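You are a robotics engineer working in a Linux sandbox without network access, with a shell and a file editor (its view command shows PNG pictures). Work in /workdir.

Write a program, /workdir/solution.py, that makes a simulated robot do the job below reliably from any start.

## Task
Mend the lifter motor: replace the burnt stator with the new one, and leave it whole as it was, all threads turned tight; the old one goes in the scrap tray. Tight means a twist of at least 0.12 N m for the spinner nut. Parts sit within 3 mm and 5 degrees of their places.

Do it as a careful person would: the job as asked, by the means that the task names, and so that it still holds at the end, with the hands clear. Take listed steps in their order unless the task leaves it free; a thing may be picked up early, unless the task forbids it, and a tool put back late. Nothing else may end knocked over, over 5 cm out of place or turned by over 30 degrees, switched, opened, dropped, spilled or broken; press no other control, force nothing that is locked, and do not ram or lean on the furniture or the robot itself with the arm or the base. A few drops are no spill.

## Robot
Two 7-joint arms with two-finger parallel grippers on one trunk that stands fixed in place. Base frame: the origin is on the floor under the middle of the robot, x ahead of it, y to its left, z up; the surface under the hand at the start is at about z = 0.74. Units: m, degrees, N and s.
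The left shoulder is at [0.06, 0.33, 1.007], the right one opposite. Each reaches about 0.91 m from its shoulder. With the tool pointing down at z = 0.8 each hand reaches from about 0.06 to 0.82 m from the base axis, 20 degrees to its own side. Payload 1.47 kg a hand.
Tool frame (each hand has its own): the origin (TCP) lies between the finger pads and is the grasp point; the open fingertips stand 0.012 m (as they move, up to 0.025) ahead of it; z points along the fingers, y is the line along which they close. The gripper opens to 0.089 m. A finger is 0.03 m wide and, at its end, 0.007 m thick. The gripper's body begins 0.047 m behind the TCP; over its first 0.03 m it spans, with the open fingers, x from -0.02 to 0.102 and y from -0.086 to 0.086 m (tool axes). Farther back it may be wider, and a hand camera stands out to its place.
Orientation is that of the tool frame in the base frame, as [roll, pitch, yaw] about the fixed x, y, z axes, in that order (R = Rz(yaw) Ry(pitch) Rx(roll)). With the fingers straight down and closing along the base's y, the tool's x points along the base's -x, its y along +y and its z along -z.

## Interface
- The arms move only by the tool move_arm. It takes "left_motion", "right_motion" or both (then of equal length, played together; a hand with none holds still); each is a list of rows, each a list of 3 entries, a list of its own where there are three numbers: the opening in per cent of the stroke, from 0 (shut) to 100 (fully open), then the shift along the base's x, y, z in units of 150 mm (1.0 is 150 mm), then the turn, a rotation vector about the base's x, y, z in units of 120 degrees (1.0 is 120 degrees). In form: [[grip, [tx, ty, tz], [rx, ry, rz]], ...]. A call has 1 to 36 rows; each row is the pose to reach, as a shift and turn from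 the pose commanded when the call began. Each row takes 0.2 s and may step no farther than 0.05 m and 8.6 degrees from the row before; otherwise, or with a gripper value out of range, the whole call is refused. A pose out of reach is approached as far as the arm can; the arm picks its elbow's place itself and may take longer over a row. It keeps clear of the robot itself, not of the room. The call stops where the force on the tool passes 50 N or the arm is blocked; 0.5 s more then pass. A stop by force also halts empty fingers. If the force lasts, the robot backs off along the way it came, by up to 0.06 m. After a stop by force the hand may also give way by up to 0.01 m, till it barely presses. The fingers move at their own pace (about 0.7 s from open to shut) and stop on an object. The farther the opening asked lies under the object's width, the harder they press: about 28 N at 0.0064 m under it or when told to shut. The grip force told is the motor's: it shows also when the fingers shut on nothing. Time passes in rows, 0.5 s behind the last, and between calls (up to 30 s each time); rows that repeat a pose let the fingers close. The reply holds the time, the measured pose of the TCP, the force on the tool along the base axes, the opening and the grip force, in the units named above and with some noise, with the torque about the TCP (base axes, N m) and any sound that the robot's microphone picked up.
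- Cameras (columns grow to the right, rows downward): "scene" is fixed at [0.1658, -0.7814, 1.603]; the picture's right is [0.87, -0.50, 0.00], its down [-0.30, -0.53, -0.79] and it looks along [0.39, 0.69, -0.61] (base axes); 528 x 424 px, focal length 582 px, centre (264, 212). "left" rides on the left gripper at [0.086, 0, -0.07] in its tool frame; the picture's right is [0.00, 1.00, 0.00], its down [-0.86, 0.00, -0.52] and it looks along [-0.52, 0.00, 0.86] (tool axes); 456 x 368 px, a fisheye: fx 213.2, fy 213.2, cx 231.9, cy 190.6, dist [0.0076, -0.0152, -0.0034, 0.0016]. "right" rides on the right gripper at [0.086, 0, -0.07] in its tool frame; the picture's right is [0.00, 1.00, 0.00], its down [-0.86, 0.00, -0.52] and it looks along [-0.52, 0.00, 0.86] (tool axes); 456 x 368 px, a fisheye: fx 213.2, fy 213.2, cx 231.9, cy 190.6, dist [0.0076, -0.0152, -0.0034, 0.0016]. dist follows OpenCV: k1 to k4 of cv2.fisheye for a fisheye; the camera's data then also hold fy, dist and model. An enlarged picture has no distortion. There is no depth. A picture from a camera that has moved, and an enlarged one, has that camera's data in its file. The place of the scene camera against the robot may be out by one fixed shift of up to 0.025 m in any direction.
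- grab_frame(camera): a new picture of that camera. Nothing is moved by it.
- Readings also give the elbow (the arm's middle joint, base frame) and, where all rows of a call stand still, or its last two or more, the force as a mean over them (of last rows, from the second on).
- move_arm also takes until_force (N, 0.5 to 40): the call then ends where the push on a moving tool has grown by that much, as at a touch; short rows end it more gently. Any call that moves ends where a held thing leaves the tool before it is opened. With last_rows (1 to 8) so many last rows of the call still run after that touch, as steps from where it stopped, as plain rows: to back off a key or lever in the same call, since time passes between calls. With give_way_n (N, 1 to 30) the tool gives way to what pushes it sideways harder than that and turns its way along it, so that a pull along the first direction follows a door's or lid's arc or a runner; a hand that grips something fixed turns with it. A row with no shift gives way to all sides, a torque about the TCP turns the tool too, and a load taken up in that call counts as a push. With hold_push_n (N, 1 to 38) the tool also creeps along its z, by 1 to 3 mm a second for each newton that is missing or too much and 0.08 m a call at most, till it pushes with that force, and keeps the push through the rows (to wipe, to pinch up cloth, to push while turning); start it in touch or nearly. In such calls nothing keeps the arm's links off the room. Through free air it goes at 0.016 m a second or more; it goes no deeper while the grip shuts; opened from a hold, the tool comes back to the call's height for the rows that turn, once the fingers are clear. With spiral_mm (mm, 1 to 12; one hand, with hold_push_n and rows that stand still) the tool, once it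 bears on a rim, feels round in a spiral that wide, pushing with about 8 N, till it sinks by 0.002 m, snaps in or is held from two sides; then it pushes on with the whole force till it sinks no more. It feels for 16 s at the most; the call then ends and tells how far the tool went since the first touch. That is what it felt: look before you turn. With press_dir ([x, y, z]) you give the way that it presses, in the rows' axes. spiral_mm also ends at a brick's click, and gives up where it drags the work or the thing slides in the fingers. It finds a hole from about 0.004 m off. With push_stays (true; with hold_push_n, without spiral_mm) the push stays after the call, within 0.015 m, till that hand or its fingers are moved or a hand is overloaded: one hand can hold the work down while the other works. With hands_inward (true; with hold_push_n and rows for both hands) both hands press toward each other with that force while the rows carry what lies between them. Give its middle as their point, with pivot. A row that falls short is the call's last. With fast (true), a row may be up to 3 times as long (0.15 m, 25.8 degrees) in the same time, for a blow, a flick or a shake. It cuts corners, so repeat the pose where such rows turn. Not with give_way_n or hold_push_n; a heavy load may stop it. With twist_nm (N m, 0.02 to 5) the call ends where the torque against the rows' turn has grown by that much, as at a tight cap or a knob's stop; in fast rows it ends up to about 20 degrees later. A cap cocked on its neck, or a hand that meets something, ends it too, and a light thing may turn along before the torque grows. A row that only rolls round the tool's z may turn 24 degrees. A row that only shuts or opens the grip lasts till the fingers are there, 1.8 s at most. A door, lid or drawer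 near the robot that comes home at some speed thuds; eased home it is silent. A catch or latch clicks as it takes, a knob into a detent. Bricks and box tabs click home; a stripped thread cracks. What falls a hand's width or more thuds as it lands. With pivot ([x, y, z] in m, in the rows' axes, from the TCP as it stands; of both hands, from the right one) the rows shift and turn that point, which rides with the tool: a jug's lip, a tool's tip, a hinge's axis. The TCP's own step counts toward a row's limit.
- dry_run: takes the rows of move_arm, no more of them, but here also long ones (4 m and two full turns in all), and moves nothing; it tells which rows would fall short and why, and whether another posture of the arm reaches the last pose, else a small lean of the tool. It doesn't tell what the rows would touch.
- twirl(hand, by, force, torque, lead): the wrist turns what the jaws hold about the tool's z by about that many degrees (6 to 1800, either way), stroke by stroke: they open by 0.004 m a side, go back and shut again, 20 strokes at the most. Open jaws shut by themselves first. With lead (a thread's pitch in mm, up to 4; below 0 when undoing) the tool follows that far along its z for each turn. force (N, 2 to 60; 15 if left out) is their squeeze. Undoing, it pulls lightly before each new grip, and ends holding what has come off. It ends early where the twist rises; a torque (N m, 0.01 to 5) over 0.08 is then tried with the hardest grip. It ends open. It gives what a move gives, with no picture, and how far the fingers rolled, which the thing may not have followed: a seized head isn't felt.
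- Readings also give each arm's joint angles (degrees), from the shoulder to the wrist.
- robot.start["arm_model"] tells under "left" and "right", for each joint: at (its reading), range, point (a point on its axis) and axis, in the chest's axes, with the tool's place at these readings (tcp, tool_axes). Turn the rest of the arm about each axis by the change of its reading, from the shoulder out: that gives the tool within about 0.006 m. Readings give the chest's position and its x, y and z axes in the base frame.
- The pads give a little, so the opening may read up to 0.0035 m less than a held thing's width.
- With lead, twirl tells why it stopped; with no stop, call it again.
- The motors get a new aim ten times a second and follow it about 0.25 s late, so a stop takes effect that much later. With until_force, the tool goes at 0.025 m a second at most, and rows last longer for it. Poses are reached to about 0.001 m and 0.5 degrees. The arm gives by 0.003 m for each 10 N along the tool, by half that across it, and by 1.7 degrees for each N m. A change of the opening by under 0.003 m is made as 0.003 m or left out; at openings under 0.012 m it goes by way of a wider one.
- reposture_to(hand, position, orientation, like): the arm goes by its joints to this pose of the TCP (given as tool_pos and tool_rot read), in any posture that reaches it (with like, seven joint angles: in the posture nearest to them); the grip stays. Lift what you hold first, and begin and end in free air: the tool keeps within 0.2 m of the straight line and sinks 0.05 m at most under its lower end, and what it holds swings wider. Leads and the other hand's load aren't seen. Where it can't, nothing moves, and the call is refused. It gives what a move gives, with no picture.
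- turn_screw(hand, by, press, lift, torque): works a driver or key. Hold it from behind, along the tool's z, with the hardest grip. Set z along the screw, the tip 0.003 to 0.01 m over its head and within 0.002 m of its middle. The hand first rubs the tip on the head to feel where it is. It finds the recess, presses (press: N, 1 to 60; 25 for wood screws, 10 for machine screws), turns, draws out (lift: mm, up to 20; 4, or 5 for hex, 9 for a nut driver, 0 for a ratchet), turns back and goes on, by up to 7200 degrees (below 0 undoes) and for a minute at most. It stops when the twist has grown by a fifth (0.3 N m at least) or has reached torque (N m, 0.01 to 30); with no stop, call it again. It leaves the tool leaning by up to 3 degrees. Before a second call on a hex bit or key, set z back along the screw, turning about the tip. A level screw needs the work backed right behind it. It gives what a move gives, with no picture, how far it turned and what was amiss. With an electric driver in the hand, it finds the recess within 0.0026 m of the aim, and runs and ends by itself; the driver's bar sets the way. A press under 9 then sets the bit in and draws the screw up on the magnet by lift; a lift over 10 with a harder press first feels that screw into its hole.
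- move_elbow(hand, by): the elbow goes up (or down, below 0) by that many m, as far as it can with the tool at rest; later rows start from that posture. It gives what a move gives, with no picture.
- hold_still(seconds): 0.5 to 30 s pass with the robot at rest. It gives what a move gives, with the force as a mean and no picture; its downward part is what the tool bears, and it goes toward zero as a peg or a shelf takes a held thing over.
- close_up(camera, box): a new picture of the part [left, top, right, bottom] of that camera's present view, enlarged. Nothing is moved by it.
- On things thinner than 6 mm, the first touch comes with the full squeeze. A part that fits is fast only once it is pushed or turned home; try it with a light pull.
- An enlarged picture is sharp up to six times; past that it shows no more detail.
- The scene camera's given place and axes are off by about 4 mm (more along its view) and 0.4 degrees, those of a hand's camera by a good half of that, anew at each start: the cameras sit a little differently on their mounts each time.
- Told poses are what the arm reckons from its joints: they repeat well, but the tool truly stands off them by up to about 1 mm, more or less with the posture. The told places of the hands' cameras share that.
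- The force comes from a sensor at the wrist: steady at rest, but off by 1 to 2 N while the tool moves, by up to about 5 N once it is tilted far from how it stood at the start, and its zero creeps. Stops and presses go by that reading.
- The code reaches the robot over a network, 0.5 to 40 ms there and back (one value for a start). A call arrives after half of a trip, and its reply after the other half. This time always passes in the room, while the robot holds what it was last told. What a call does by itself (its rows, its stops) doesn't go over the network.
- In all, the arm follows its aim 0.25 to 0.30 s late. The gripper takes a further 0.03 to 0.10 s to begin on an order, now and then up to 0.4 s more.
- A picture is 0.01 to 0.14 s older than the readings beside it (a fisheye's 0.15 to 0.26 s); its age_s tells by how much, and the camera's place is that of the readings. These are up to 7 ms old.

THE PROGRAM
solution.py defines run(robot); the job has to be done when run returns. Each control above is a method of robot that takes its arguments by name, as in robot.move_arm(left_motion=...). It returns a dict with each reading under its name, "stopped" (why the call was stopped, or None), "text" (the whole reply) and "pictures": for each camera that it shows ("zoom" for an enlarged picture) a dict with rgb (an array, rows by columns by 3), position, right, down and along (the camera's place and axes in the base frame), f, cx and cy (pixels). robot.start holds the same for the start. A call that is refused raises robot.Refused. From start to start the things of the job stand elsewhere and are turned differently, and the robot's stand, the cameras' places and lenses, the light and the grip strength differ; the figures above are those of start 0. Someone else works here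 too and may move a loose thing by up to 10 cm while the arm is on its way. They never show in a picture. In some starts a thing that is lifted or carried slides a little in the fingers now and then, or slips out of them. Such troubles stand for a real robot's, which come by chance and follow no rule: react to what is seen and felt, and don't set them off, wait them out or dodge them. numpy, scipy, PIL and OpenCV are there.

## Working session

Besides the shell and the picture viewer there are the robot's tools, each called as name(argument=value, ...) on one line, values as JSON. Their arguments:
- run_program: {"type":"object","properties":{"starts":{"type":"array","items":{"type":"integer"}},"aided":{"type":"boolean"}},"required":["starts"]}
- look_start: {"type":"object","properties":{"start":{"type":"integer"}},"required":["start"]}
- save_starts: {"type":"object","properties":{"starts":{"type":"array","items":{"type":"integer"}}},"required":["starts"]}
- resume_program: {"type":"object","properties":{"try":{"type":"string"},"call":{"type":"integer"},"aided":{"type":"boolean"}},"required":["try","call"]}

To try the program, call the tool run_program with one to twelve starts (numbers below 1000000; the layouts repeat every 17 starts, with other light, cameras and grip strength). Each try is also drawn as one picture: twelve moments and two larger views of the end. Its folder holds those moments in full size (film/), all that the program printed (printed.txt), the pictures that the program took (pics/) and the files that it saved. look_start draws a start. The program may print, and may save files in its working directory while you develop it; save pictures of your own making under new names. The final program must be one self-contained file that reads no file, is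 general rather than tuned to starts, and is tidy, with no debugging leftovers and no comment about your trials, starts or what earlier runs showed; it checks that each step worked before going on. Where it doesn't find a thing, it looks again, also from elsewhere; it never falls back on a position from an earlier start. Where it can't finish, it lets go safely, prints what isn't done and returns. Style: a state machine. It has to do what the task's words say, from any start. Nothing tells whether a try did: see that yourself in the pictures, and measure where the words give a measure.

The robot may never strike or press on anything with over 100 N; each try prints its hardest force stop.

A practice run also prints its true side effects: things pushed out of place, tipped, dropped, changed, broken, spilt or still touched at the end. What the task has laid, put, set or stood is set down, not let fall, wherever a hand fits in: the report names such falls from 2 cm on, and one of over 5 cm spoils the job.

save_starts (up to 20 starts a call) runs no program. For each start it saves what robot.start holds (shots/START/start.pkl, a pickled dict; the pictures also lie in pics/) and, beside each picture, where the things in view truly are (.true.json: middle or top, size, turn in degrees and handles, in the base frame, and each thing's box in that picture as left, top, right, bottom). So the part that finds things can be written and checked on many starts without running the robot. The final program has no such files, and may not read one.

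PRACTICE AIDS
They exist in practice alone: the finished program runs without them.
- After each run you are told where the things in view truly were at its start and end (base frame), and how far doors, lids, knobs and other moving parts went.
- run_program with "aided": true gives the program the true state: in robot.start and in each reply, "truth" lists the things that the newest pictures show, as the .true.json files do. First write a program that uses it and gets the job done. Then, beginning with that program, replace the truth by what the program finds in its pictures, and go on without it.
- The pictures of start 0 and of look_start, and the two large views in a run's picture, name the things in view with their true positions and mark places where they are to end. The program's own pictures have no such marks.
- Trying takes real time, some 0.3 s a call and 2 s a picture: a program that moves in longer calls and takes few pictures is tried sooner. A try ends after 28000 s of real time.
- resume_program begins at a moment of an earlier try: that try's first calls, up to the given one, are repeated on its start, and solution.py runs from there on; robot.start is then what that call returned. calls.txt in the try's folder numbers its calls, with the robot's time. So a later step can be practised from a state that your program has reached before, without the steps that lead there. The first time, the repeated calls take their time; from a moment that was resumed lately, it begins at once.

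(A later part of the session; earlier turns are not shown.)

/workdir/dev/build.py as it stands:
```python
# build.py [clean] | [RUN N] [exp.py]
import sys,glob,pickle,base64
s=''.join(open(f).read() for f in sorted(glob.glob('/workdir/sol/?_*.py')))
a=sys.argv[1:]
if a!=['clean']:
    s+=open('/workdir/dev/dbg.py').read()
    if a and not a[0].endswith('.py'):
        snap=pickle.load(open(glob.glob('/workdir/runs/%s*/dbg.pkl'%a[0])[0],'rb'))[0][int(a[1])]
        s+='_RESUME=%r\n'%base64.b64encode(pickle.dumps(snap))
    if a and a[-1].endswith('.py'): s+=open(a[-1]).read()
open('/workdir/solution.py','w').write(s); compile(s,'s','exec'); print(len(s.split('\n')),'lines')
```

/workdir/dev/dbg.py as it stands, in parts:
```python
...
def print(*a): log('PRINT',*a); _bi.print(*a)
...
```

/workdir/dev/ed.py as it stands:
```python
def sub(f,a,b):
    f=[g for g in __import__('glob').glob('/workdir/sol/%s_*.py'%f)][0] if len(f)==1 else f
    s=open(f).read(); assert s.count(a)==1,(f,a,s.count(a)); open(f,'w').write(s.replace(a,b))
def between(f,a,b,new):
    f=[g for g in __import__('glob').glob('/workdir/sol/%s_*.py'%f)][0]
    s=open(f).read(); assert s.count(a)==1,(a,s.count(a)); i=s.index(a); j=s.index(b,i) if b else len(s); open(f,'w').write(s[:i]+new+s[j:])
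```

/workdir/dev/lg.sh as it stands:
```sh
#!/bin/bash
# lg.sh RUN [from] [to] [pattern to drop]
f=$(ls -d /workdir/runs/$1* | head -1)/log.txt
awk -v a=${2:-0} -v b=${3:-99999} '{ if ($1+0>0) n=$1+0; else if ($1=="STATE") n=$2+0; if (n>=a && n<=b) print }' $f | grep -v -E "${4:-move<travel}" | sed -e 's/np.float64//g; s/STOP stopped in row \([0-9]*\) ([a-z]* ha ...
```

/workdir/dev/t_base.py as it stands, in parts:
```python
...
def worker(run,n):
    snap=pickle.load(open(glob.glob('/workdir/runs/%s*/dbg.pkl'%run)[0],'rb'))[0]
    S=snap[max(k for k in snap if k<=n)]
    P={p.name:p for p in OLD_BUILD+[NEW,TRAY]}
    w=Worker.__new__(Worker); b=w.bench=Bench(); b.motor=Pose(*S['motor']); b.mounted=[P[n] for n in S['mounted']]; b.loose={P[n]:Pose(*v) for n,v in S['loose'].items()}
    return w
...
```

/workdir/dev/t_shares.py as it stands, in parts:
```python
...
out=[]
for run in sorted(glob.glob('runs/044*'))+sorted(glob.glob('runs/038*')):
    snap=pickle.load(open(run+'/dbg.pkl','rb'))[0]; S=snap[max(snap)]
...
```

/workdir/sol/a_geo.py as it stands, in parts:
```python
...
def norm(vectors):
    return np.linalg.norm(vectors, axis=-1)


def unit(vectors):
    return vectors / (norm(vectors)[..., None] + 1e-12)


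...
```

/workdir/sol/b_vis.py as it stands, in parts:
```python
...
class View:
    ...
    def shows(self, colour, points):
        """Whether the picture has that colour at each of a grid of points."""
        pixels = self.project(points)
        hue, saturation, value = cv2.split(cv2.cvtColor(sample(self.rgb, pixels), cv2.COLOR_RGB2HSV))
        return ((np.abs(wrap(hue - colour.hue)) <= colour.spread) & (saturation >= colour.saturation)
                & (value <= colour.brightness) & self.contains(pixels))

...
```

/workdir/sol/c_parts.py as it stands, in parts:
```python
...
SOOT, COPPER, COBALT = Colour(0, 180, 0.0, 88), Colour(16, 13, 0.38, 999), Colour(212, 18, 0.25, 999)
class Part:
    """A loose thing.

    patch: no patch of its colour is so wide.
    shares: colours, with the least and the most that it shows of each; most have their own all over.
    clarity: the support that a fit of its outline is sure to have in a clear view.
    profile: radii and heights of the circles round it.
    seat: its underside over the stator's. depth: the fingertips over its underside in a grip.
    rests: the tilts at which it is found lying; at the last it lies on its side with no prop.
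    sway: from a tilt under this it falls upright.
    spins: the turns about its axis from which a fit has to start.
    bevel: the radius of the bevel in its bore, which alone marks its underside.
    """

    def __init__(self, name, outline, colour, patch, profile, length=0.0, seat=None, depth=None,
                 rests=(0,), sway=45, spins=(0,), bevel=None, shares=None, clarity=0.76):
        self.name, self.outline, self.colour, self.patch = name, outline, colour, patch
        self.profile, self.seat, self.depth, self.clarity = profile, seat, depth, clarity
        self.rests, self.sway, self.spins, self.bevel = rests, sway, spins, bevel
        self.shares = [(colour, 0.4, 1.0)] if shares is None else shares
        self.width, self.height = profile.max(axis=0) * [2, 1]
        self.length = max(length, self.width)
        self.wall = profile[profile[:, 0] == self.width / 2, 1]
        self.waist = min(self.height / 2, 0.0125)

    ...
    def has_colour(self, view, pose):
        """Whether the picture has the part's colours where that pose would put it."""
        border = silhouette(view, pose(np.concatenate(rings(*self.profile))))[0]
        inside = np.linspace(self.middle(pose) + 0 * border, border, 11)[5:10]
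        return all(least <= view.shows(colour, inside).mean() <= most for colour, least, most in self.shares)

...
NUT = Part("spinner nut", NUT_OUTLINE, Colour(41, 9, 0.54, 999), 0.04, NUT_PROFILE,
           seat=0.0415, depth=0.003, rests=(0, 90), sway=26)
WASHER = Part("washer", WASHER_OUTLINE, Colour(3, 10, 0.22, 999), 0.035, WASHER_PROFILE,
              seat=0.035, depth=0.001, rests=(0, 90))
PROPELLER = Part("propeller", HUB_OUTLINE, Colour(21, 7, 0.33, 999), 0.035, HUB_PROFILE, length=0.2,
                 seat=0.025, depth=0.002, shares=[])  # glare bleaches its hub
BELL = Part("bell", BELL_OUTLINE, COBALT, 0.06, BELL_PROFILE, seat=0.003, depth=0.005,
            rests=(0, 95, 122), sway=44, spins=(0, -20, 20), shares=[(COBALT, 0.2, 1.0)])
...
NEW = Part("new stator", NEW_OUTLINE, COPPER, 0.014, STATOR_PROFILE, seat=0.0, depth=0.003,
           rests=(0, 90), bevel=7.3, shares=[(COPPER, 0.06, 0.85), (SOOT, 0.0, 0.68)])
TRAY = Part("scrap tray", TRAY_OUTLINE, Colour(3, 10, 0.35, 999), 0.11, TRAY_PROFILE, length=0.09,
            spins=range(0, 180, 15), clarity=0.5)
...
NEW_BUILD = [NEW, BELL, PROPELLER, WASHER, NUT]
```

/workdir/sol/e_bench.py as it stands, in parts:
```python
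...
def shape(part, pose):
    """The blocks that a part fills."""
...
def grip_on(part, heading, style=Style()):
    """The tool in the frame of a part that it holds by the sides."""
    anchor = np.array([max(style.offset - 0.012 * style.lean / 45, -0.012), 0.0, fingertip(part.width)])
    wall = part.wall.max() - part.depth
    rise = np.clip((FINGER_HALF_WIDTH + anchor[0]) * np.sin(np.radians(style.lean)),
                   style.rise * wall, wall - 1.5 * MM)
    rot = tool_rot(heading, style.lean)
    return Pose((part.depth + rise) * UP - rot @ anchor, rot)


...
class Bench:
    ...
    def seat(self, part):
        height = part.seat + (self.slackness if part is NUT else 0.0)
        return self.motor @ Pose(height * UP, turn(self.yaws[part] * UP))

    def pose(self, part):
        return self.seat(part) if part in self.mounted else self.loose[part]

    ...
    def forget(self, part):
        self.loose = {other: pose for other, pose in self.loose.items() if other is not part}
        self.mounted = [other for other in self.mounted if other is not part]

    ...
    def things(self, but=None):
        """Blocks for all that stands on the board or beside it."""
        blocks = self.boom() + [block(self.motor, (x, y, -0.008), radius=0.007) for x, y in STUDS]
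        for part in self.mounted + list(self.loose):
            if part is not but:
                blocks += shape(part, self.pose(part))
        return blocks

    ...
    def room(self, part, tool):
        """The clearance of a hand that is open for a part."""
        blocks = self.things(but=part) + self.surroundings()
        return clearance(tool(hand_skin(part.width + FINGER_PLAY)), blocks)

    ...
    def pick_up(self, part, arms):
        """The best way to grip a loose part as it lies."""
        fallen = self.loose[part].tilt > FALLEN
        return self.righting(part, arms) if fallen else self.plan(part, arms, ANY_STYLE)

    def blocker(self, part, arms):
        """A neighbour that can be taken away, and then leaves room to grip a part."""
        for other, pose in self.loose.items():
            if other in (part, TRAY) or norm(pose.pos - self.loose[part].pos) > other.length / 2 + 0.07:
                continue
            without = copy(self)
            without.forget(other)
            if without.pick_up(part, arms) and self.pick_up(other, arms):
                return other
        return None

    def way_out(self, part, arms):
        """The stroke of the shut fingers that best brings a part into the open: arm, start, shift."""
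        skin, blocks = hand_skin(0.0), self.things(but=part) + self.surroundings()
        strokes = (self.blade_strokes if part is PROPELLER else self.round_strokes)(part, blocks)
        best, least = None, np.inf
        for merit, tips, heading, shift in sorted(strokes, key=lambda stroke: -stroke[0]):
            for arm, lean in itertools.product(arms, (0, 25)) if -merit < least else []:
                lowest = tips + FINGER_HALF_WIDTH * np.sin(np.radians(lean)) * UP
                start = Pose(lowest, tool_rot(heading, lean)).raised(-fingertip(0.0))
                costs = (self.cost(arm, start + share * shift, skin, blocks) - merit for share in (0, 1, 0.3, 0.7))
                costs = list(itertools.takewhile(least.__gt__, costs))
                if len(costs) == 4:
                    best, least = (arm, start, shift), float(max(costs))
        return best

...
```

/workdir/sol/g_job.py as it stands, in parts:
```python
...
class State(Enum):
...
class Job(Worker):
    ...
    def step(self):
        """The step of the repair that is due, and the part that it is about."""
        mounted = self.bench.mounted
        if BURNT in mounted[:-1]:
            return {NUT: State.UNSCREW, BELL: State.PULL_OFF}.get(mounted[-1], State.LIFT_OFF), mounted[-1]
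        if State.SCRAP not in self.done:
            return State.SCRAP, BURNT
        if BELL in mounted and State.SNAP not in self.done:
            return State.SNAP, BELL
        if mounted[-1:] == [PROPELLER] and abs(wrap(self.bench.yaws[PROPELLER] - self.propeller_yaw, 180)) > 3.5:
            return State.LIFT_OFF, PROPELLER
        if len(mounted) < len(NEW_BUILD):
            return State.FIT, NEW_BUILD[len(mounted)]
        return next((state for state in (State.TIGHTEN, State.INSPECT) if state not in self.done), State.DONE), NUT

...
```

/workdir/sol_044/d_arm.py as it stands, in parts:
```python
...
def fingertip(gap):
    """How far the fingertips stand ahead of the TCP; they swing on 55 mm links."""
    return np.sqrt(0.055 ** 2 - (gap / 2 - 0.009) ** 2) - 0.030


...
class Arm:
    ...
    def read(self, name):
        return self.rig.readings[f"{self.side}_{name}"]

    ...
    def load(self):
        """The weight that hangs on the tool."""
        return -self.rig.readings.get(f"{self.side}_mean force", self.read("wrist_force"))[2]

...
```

View /workdir/m.png

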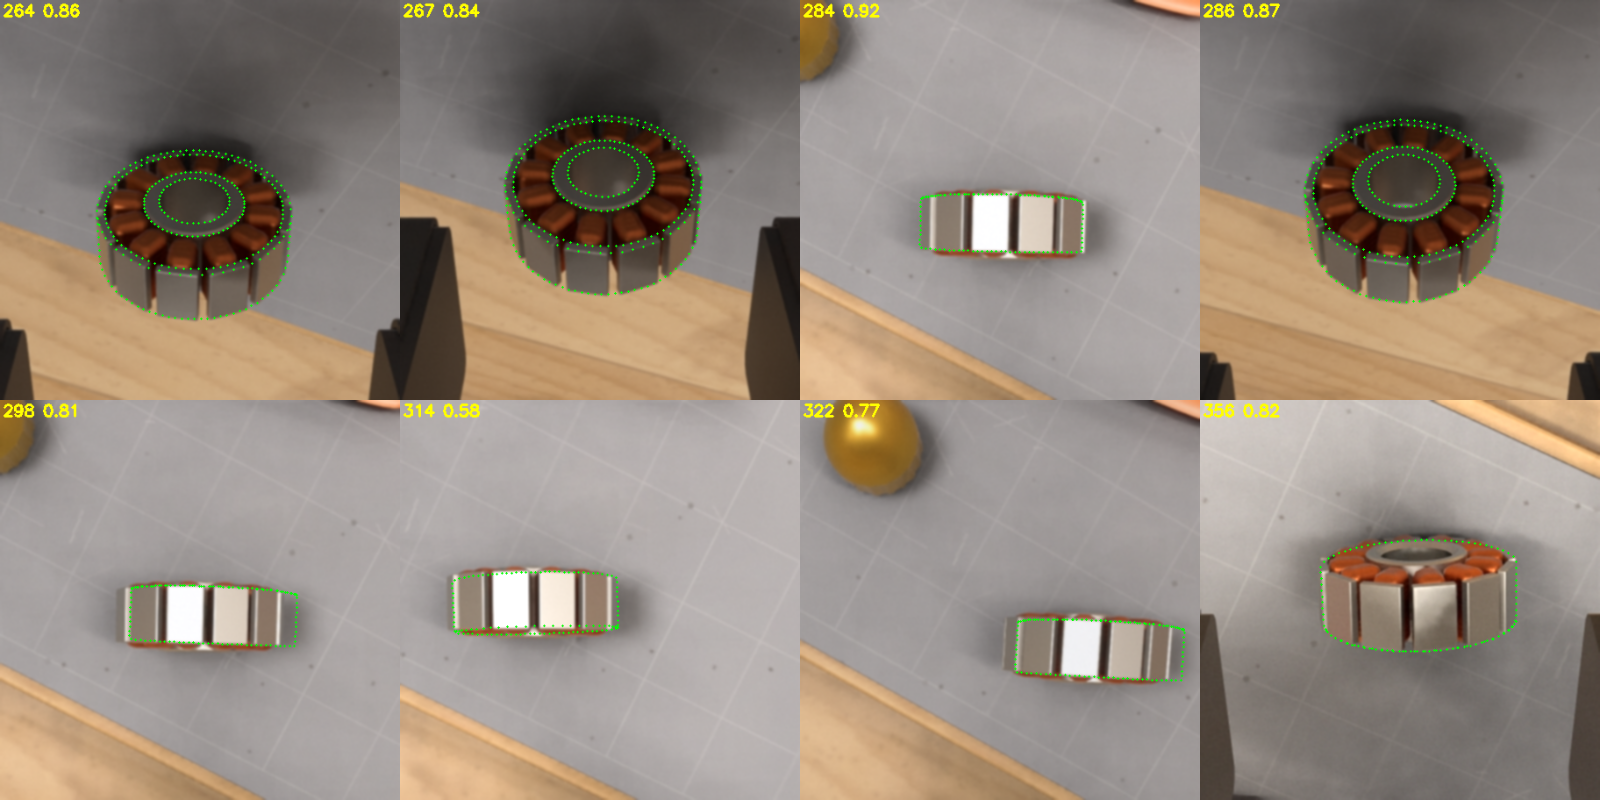

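```bash
cd /workdir && sed -i "s#for run in sorted(glob.glob('runs/044\*'))+sorted(glob.glob('runs/038\*')):#for run in sorted(glob.glob('runs/046*')):#; s#^for nm in.*#for nm in ['new']:#" dev/t_shares.py && python dev/t_shares.py >/dev/null; python - <<'EOF'
import pickle
o=pickle.load(open('/tmp/sh.pkl','rb'))
t=[r for r in o if r[0]=='new' and r[8]<20 and r[3]>.6 and r[4]>45]
for r in sorted(t,key=lambda r:r[5]): print('%s:%d f%.2f c%.2f s%.2f'%(r[1][3:],r[2],r[5],r[6],r[7]),end=' | ')
print('\nfalse'); 
for r in sorted([r for r in o if r[0]=='new' and r[8]>=20 and r[3]>.55],key=lambda r:r[5]): print('%s:%d sup%.2f f%.2f c%.2f s%.2f'%(r[1][3:],r[2],r[3],r[5],r[6],r[7]),end=' | ')
EOF
W=170 dev/lg.sh 046_start103 341 350 XXX | cut -c1-170
```

```text
106:252 f0.00 c0.11 s0.04 | 107:298 f0.00 c0.13 s0.07 | 107:322 f0.00 c0.16 s0.09 | 107:371 f0.00 c0.14 s0.08 | 107:529 f0.00 c0.14 s0.08 | 107:551 f0.00 c0.13 s0.08 | 104:212 f0.01 c0.20 s0.07 | 107:284 f0.02 c0.11 s0.05 | 107:539 f0.02 c0.09 s0.04 | 107:457 f0.03 c0.13 s0.07 | 107:621 f0.03 c0.12 s0.06 | 107:704 f0.03 c0.12 s0.06 | 106:238 f0.04 c0.15 s0.05 | 107:475 f0.04 c0.11 s0.08 | 107:732 f0.04 c0.11 s0.08 | 107:397 f0.05 c0.12 s0.08 | 107:647 f0.05 c0.10 s0.08 | 107:631 f0.06 c0.13 s0.04 | 107:467 f0.08 c0.15 s0.05 | 107:720 f0.11 c0.15 s0.05 | 106:292 f0.18 c0.26 s0.08 | 106:289 f0.21 c0.25 s0.10 | 107:356 f0.25 c0.25 s0.12 | 107:681 f0.25 c0.25 s0.13 | 107:510 f0.29 c0.24 s0.13 | 104:214 f0.66 c0.46 s0.38 | 103:248 f0.67 c0.47 s0.62 | 107:264 f0.68 c0.46 s0.65 | 104:217 f0.73 c0.54 s0.34 | 107:267 f0.73 c0.54 s0.73 | 103:251 f0.74 c0.58 s0.67 | 107:286 f0.76 c0.57 s0.68 | 107:433 f0.76 c0.55 s0.67 | 107:597 f0.76 c0.55 s0.67 | 106:222 f0.78 c0.57 s0.55 | 107:436 f0.84 c0.64 s0.71 | 107:600 f0.84 c0.63 s0.72 |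 106:225 f0.85 c0.64 s0.70 | 
false
107:472 sup0.57 f0.00 c0.71 s0.00 | 107:638 sup0.58 f0.00 c0.66 s0.00 | 107:402 sup0.56 f0.01 c0.57 s0.00 | 107:405 sup0.57 f0.01 c0.72 s0.00 | 107:452 sup0.61 f0.01 c0.70 s0.00 | 107:546 sup0.58 f0.01 c0.68 s0.00 | 107:616 sup0.56 f0.01 c0.74 s0.00 | 107:699 sup0.57 f0.01 c0.72 s0.00 | 107:737 sup0.58 f0.01 c0.67 s0.00 | 106:287 sup0.56 f0.02 c0.79 s0.00 | 107:589 sup0.56 f0.04 c0.03 s0.03 | 106:242 sup0.56 f0.05 c0.90 s0.00 | 107:656 sup0.64 f0.05 c0.00 s0.00 | 106:25 sup0.61 f0.06 c0.77 s0.13 | 107:409 sup0.60 f0.06 c0.05 s0.04 | 107:488 sup0.58 f0.06 c0.00 s0.00 | 107:564 sup0.58 f0.06 c0.00 s0.00 | 107:567 sup0.61 f0.06 c0.07 s0.05 | 107:675 sup0.58 f0.06 c0.01 s0.00 | 107:743 sup0.58 f0.06 c0.00 s0.00 | 107:394 sup0.58 f0.07 c0.01 s0.31 | 107:422 sup0.57 f0.07 c0.33 s0.00 | 107:478 sup0.58 f0.07 c0.01 s0.30 | 107:554 sup0.57 f0.07 c0.00 s0.31 | 107:644 sup0.56 f0.07 c0.00 s0.29 | 107:670 sup0.69 f0.07 c0.32 s0.00 | 107:762 sup0.57 f0.07 c0.00 s0.00 | 107:729 sup0.56 f0.08 c0.00 s0.30 | 107:562 sup0.58 f0.10 c0.33 s0.08 | 107:753 sup0.59 f0.11 c0.26 s0.11 | 107:329 sup0.58 f0.12 c0.25 s0.05 | 107:392 sup0.61 f0.12 c0.25 s0.03 | 107:342 sup0.56 f0.97 c0.13 s0.97 | 107:312 sup0.93 f0.98 c0.12 s0.87 | 107:385 sup0.94 f0.98 c0.12 s0.87 | 107:465 sup0.92 f0.98 c0.11 s0.87 | 107:537 sup0.93 f0.98 c0.11 s0.87 | 107:629 sup0.93 f0.98 c0.11 s0.87 | 107:714 sup0.93 f0.98 c0.11 s0.87 | 107:282 sup0.92 f0.99 c0.13 s0.88 | 107:296 sup0.92 f0.99 c0.13 s0.88 | 107:334 sup0.93 f0.99 c0.11 s0.86 | 107:369 sup0.94 f0.99 c0.13 s0.87 | 107:407 sup0.93 f0.99 c0.11 s0.86 | 107:455 sup0.93 f0.99 c0.13 s0.87 | 107:483 sup0.92 f0.99 c0.11 s0.87 | 107:527 sup0.94 f0.99 c0.12 s0.87 | 107:619 sup0.92 f0.99 c0.12 s0.87 | 107:653 sup0.94 f0.99 c0.11 s0.87 | 107:702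 sup0.94 f0.99 c0.12 s0.87 | 107:740 sup0.92 f0.99 c0.10 s0.87 | 106:240 sup0.93 f1.00 c0.16 s0.98 | 106:250 sup0.91 f1.00 c0.16 s0.96 | 106:262 sup0.95 f1.00 c0.17 s0.95 |  341 move<lift<lift L 5 [0.7807, 0.0952, 0.8406] [179.9, -49.9, -26.7] J7 54.2 E1.10 F [0.47, -0.27, -0.72] g 0.0418 
 342 move<travel<travel L 14 [0.7179, 0.0669, 0.8395] [-179.9, -10.0, -71.6] J7 -30.3 E1.08 F [0.38, 0.39, -0.69] g 0.0418 
 343 move<travel<travel L 14 [0.7005, 0.0611, 0.8386] [-179.9, 0.7, -83.7] J7 -38.1 E1.04 F [0.5, 0.5, -0.6] g 0.0418 
 344 move<travel<travel L 11 [0.6991, 0.0618, 0.8389] [-179.7, 1.3, -84.5] J7 -38.6 E1.04 F [0.2, 0.4, -0.6] g 0.0418 
PRINT Setback while trying to stand the bell up: the left arm fell short of its goal.
 345 move<relax<relax L 8 [0.6985, 0.0627, 0.8499] [-179.8, 1.3, -84.5] J7 -38.9 E1.05 F [0.3, 0.6, -0.5] g 0.0418 
 346 move<relax<relax L 7 [0.6981, 0.0633, 0.8611] [-179.8, 1.3, -84.5] J7 -39.3 E1.06 F [-0.1, 0.4, -0.4] g 0.0418 
 347 relax<relax<recover L 0 [0.4797, 0.3596, 1.0003] [180.0, -14.8, 0.0] J7 26.5 E1.25 F [0.3, 0.7, -0.6] g 0.0418 {'position': [0.479768, 0.3597261600000001, 1.0], 'ori
 348 move<travel<travel L 14 [0.5708, 0.1915, 0.9138] [180.0, 8.5, -61.2] J7 -17.6 E1.22 F [0.35, 0.8, -0.78] g 0.0418 
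 349 move<travel<travel L 13 [0.638, 0.0691, 0.8513] [-179.9, 25.8, -106.1] J7 -46.1 E1.06 F [0.0, 0.6, -0.7] g 0.0418 
 350 move<travel<travel L 5 [0.6386, 0.0688, 0.8512] [-179.8, 25.8, -106.5] J7 -46.6 E1.06 F [0.1, 0.4, -0.8] g 0.0418 
```

```bash
cd /workdir && python - <<'EOF'
exec(open('dev/ed.py').read())
sub('c','''    clarity: the support''','''    edge_on: how much of those it shows when it is seen from the side.
    clarity: the support''')
sub('c','rests=(0,), sway=45, spins=(0,), bevel=None, shares=None, clarity=0.76):','rests=(0,), sway=45, spins=(0,), bevel=None, shares=None, edge_on=1.0, clarity=0.76):')
sub('c','self.rests, self.sway, self.spins, self.bevel = rests, sway, spins, bevel','self.rests, self.sway, self.spins, self.bevel, self.edge_on = rests, sway, spins, bevel, edge_on')
sub('c','''        return all(least <= view.shows(colour, inside).mean() <= most for colour, least, most in self.shares)''','''        scale = np.interp(abs(pose.axis @ unit(view.eye - pose.pos)), (0, 1), (self.edge_on, 1))
        return all(least <= view.shows(colour, inside).mean() / scale <= most
                   for colour, least, most in self.shares)''')
sub('c','shares=[(COPPER, 0.06, 0.85), (SOOT, 0.0, 0.68)])','shares=[(COPPER, 0.27, 1.05), (SOOT, 0.0, 1.3)], edge_on=0.2)')
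between('e','    def blocker(self','    def way_out(','''    def without(self, part):
        bench = copy(self)
        bench.forget(part)
        return bench

    def blocker(self, part, arms):
        """A neighbour that can be taken away, and then leaves room to grip a part."""
        near = (other for other, pose in self.loose.items()
                if other not in (part, TRAY) and norm(pose.pos - self.loose[part].pos) < other.length / 2 + 0.07)
        return next((other for other in near
                     if self.without(other).pick_up(part, arms) and self.pick_up(other, arms)), None)

    def under_blades(self, part, arms):
        """Whether a loose part can be gripped only while the propeller is off the motor."""
        if part not in self.loose or norm(self.loose[part].pos - self.motor.pos) > 0.2:
            return False
        off, on = self.without(PROPELLER), self.without(PROPELLER)
        on.mounted.append(PROPELLER)
        return not on.pick_up(part, arms) and bool(off.pick_up(part, arms))

''')
sub('e','''        blocks = self.things(but=part)
        grid =''','''        blocks = self.things(but=part) + (shape(PROPELLER, self.seat(PROPELLER)) if part in (WASHER, NUT) else [])
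        grid =''')
sub('g','''        if len(mounted) < len(NEW_BUILD):
''','''        for part in (WASHER, NUT) if BELL in mounted else ():
            if self.bench.under_blades(part, self.arms):
                return (State.LIFT_OFF, mounted[-1]) if PROPELLER in mounted else (State.MOVE, part)
        if len(mounted) < len(NEW_BUILD):
''')
EOF
python - <<'EOF'
exec(open("/workdir/dev/t_base.py").read())
snap=pickle.load(open('runs/046_start103/dbg.pkl','rb'))[0]
for n in sorted(snap):
    S=snap[n]
    if 'propeller' in S['mounted'] and 'new stator' in S['mounted'] and 'washer' in S['loose']:
        w=worker('046_start103',n); b=w.bench; b.missed={p:[] for p in b.yaws}; b.yaws[PROPELLER]=S['yaws']['propeller']; t=time.time(); print(n,b.under_blades(WASHER,arms),b.under_blades(NUT,arms),time.time()-t); break
EOF
W=170 dev/lg.sh 046_start103 | grep -E "STATE" | tail -12 | head -5; W=170 dev/lg.sh 046_start107 | grep -E "STATE" | sed -n '10,13p'
```

```text
564 True False 1.1744117736816406
STATE 490 RIGHT bell t 1060.7
STATE 513 FIT bell t 1109.5
STATE 533 SNAP bell t 1145.6
STATE 542 FIT propeller t 1161.0
STATE 566 SHOVE washer t 1198.3
STATE 261 RIGHT new stator t 610.4
STATE 284 RIGHT new stator t 647.3
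STATE 353 RIGHT new stator t 765.3
STATE 430 RIGHT new stator t 895.5
```

```bash
cd /workdir && python dev/build.py 046_start103 566
```

```text
1946 lines
```

resume_program(try="046_start103", call=566, aided=true)

```text
start 103: the program ran to its end; ended at 1620 s after 156 calls; force stops 0; side effects: none; picture: runs/047_start103/film.png
truly, at the start (base frame, m): new stator middle [0.708, 0.103, 0.761], turned 44.0 degrees; lifter propeller middle [0.74, 0.18, 0.808], turned -90.0 degrees; propeller washer middle [0.74, 0.18, 0.816], turned -90.0 degrees; motor bell middle [0.74, 0.18, 0.804], turned -90.0 degrees; spinner nut middle [0.74, 0.18, 0.832], turned -90.0 degrees; scrap tray top [0.751, -0.054, 0.754], turned -57.0 degrees; motor boom middle [0.74, 0.246, 0.774], turned -90.0 degrees
truly, at the end (base frame, m): new stator middle [0.741, 0.181, 0.785], turned -120.0 degrees; lifter propeller middle [0.741, 0.181, 0.808], turned -89.0 degrees; propeller washer middle [0.74, 0.181, 0.816], turned -107.0 degrees; motor bell middle [0.74, 0.181, 0.804], turned 90.0 degrees; spinner nut middle [0.74, 0.181, 0.832], turned -119.0 degrees; burnt stator middle [0.751, -0.058, 0.76], turned 167.0 degrees; scrap tray top [0.751, -0.056, 0.754], turned -58.0 degrees; orange crew t-shirt middle [0.498, -0.4, 0.77], its own corners (two of the hem, then the upper outer ends) [[0.421, -0.379, 0.742], [0.487, -0.429, 0.745], [0.486, -0.486, 0.741], [0.443, -0.311, 0.741]], the middle of its top edge [0.597, -0.425, 0.749], 18% lying open; motor boom middle [0.74, 0.246, 0.774], turned -90.0 degrees; motor repair board middle [0.74, 0.18, 0.755], turned -90.0 degrees
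Setback while trying to move the washer to a free place: the fingers did not get hold of the washer.
Setback while trying to move the washer to a free place: the fingers did not get hold of the washer.
The motor is mended, and the burnt stator lies in the scrap tray.
```

```bash
cd /workdir && W=170 dev/lg.sh 047 | grep -E "STATE|PRINT"; python dev/build.py 046_start107 261
```

```text
STATE 573 LIFT_OFF propeller t 1210.6
STATE 589 MOVE washer t 1244.8
PRINT Setback while trying to move the washer to a free place: the fingers did not get hold of the washer.
STATE 606 MOVE washer t 1276.0
PRINT Setback while trying to move the washer to a free place: the fingers did not get hold of the washer.
STATE 622 FIT propeller t 1305.4
STATE 644 FIT washer t 1341.7
STATE 659 FIT washer t 1374.4
STATE 678 FIT spinner nut t 1410.8
STATE 698 TIGHTEN spinner nut t 1486.9
STATE 715 INSPECT spinner nut t 1608.2
PRINT The motor is mended, and the burnt stator lies in the scrap tray.
1946 lines
```

resume_program(try="046_start107", call=261, aided=true)

```text
start 107: the program ran to its end; ended at 1110 s after 206 calls; force stops 0; side effects: none; picture: runs/048_start107/film.png
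truly, at the start (base frame, m): new stator middle [0.776, 0.071, 0.761], turned 101.0 degrees; lifter propeller middle [0.69, 0.08, 0.808], turned -90.0 degrees; propeller washer middle [0.69, 0.08, 0.816], turned -90.0 degrees; motor bell middle [0.69, 0.08, 0.804], turned -90.0 degrees; spinner nut middle [0.69, 0.08, 0.832], turned -90.0 degrees; scrap tray top [0.727, -0.155, 0.753], turned -16.0 degrees; scrap tray middle [0.727, -0.157, 0.761], turned -16.0 degrees; motor repair board middle [0.69, 0.08, 0.755], turned -90.0 degrees; motor boom middle [0.69, 0.145, 0.774], turned -90.0 degrees; orange crew t-shirt middle [0.448, -0.5, 0.77], its own corners (two of the hem, then the upper outer ends) [[0.371, -0.479, 0.742], [0.437, -0.529, 0.745], [0.436, -0.586, 0.741], [0.393, -0.411, 0.741]], the middle of its top edge [0.547, -0.525, 0.749], 18% lying open
truly, at the end (base frame, m): lifter propeller middle [0.69, 0.081, 0.808], turned -90.0 degrees; propeller washer middle [0.69, 0.08, 0.816], turned -113.0 degrees; motor bell middle [0.69, 0.08, 0.804], turned -90.0 degrees; spinner nut middle [0.69, 0.08, 0.832], turned -77.0 degrees; burnt stator middle [0.728, -0.157, 0.76], turned -45.0 degrees; scrap tray top [0.728, -0.157, 0.753], turned -15.0 degrees; orange crew t-shirt middle [0.448, -0.5, 0.77], its own corners (two of the hem, then the upper outer ends) [[0.371, -0.479, 0.742], [0.437, -0.529, 0.745], [0.436, -0.586, 0.741], [0.393, -0.411, 0.741]], the middle of its top edge [0.547, -0.525, 0.749], 18% lying open; motor boom middle [0.69, 0.146, 0.774], turned -90.0 degrees; scrap tray middle [0.728, -0.159, 0.761], turned -15.0 degrees; motor repair board middle [0.691, 0.08, 0.755], turned -90.0 degrees; video plug middle [0.504, 0.708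, 0.746], turned 90.0 degrees
Setback while trying to fit the washer: the washer is no longer where it was.
The motor is mended, and the burnt stator lies in the scrap tray.
```

```bash
cd /workdir && W=190 dev/lg.sh 047 589 660 "travel|FIT <gen" | grep -vE "PLAN (spinner|propeller)" | grep -E "STATE|PLAN|grasp|feel<reach|FOUND|PRINT" | head -36
```

```text
STATE 589 MOVE washer t 1244.8
 PLAN washer (10.4, 'left', 'head', -30, 'lean', 15, 'off', -5, 'turn', 0.0)
 595 feel<reach<take L 16 [0.7731, 0.1245, 0.7838] [180.0, -15.1, -29.8] J7 -24.1 E1.12 F [0.42, 0.58, -0.04] g 0.0317 {'uf': 4} 
 596 grip<grasp<take L 4 [0.7739, 0.1249, 0.7859] [180.0, -15.2, -29.9] J7 -24.1 E1.12 F [-0.32, 0.93, 2.95] g 0.0 
PRINT Setback while trying to move the washer to a free place: the fingers did not get hold of the washer.
 FOUND washer [0.7736 0.1133 0.7547] tilt 0 1.00*/1.00* was None err [0.6 0.3 0.7] tt 180
 PLAN washer None
 PLAN washer (10.3, 'left', 'head', -30, 'lean', 15, 'off', -5, 'turn', 0.0)
 PLAN washer (10.3, 'left', 'head', -30, 'lean', 15, 'off', -5, 'turn', 0.0)
STATE 606 MOVE washer t 1276.0
 PLAN washer (10.3, 'left', 'head', -30, 'lean', 15, 'off', -5, 'turn', 0.0)
 611 feel<reach<take L 16 [0.7713, 0.1152, 0.784] [179.9, -14.9, -30.0] J7 -22.2 E1.12 F [0.49, 0.47, 0.0] g 0.0317 {'uf': 4} 
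 612 grip<grasp<take L 4 [0.7715, 0.1146, 0.7861] [180.0, -15.0, -30.1] J7 -22.2 E1.12 F [0.19, 0.29, 2.57] g 0.0 
PRINT Setback while trying to move the washer to a free place: the fingers did not get hold of the washer.
 FOUND washer [0.7794 0.1154 0.7547] tilt 0 1.00*/1.00* was None err [ 0.4 -0.6 0.7] tt 180
 PLAN washer (166.6, 'left', 'head', 0, 'lean', 15, 'off', -13, 'turn', 0.0)
STATE 622 FIT propeller t 1305.4
 629 feel<reach<take L 15 [0.7013, 0.12, 0.7818] [179.8, 0.0, -90.1] J7 -72.2 E1.14 F [0.37, 0.83, 0.08] g 0.0277 {'uf': 4} 
 630 grip<grasp<take L 4 [0.7013, 0.12, 0.7818] [179.8, 0.0, -90.2] J7 -72.2 E1.14 F [0.37, 0.85, 0.1] g 0.018 
 PLAN washer (166.8, 'left', 'head', 0, 'lean', 15, 'off', -13, 'turn', 0.0)
 PLAN washer (166.8, 'left', 'head', 0, 'lean', 15, 'off', -13, 'turn', 0.0)
 PLAN washer (166.8, 'left', 'head', 0, 'lean', 15, 'off', -13, 'turn', 0.0)
STATE 644 FIT washer t 1341.7
 PLAN washer None
 PLAN washer (166.8, 'left', 'head', 0, 'lean', 15, 'off', -13, 'turn', 0.0)
 649 feel<reach<take L 15 [0.7847, 0.1152, 0.7856] [180.0, -15.0, 0.1] J7 18.1 E1.10 F [0.23, 0.39, 0.12] g 0.0317 {'uf': 4} 
 650 grip<grasp<take L 4 [0.7847, 0.1151, 0.7863] [180.0, -15.0, 0.1] J7 18.1 E1.10 F [0.25, 0.72, 1.37] g 0.0205 
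 PLAN washer (0.5, 'left', 'head', -30, 'lean', 0, 'off', 0, 'turn', 0.0)
 PLAN washer (0.5, 'left', 'head', -30, 'lean', 0, 'off', 0, 'turn', 0.0)
 PLAN washer (0.5, 'left', 'head', -30, 'lean', 0, 'off', 0, 'turn', 0.0)
STATE 659 FIT washer t 1374.4
 PLAN washer (16.9, 'left', 'head', 90, 'lean', 0, 'off', 0, 'turn', 0.0)
```

```bash
cd /workdir && python - <<'EOF'
exec(open('dev/ed.py').read())
sub('e','''    anchor = np.array([max(style.offset - 0.012 * style.lean / 45, -0.012), 0.0, fingertip(part.width)])
    wall = part.wall.max() - part.depth
''','''    drift = style.lean / 45 * (0.027 if part is WASHER else 0.012)  # toward the fingers' low corner
    anchor = np.array([max(style.offset - drift, -0.012), 0.0, fingertip(part.width)])
    wall = part.wall.max() - part.depth
''')
EOF
python dev/build.py
```

```text
1946 lines
```

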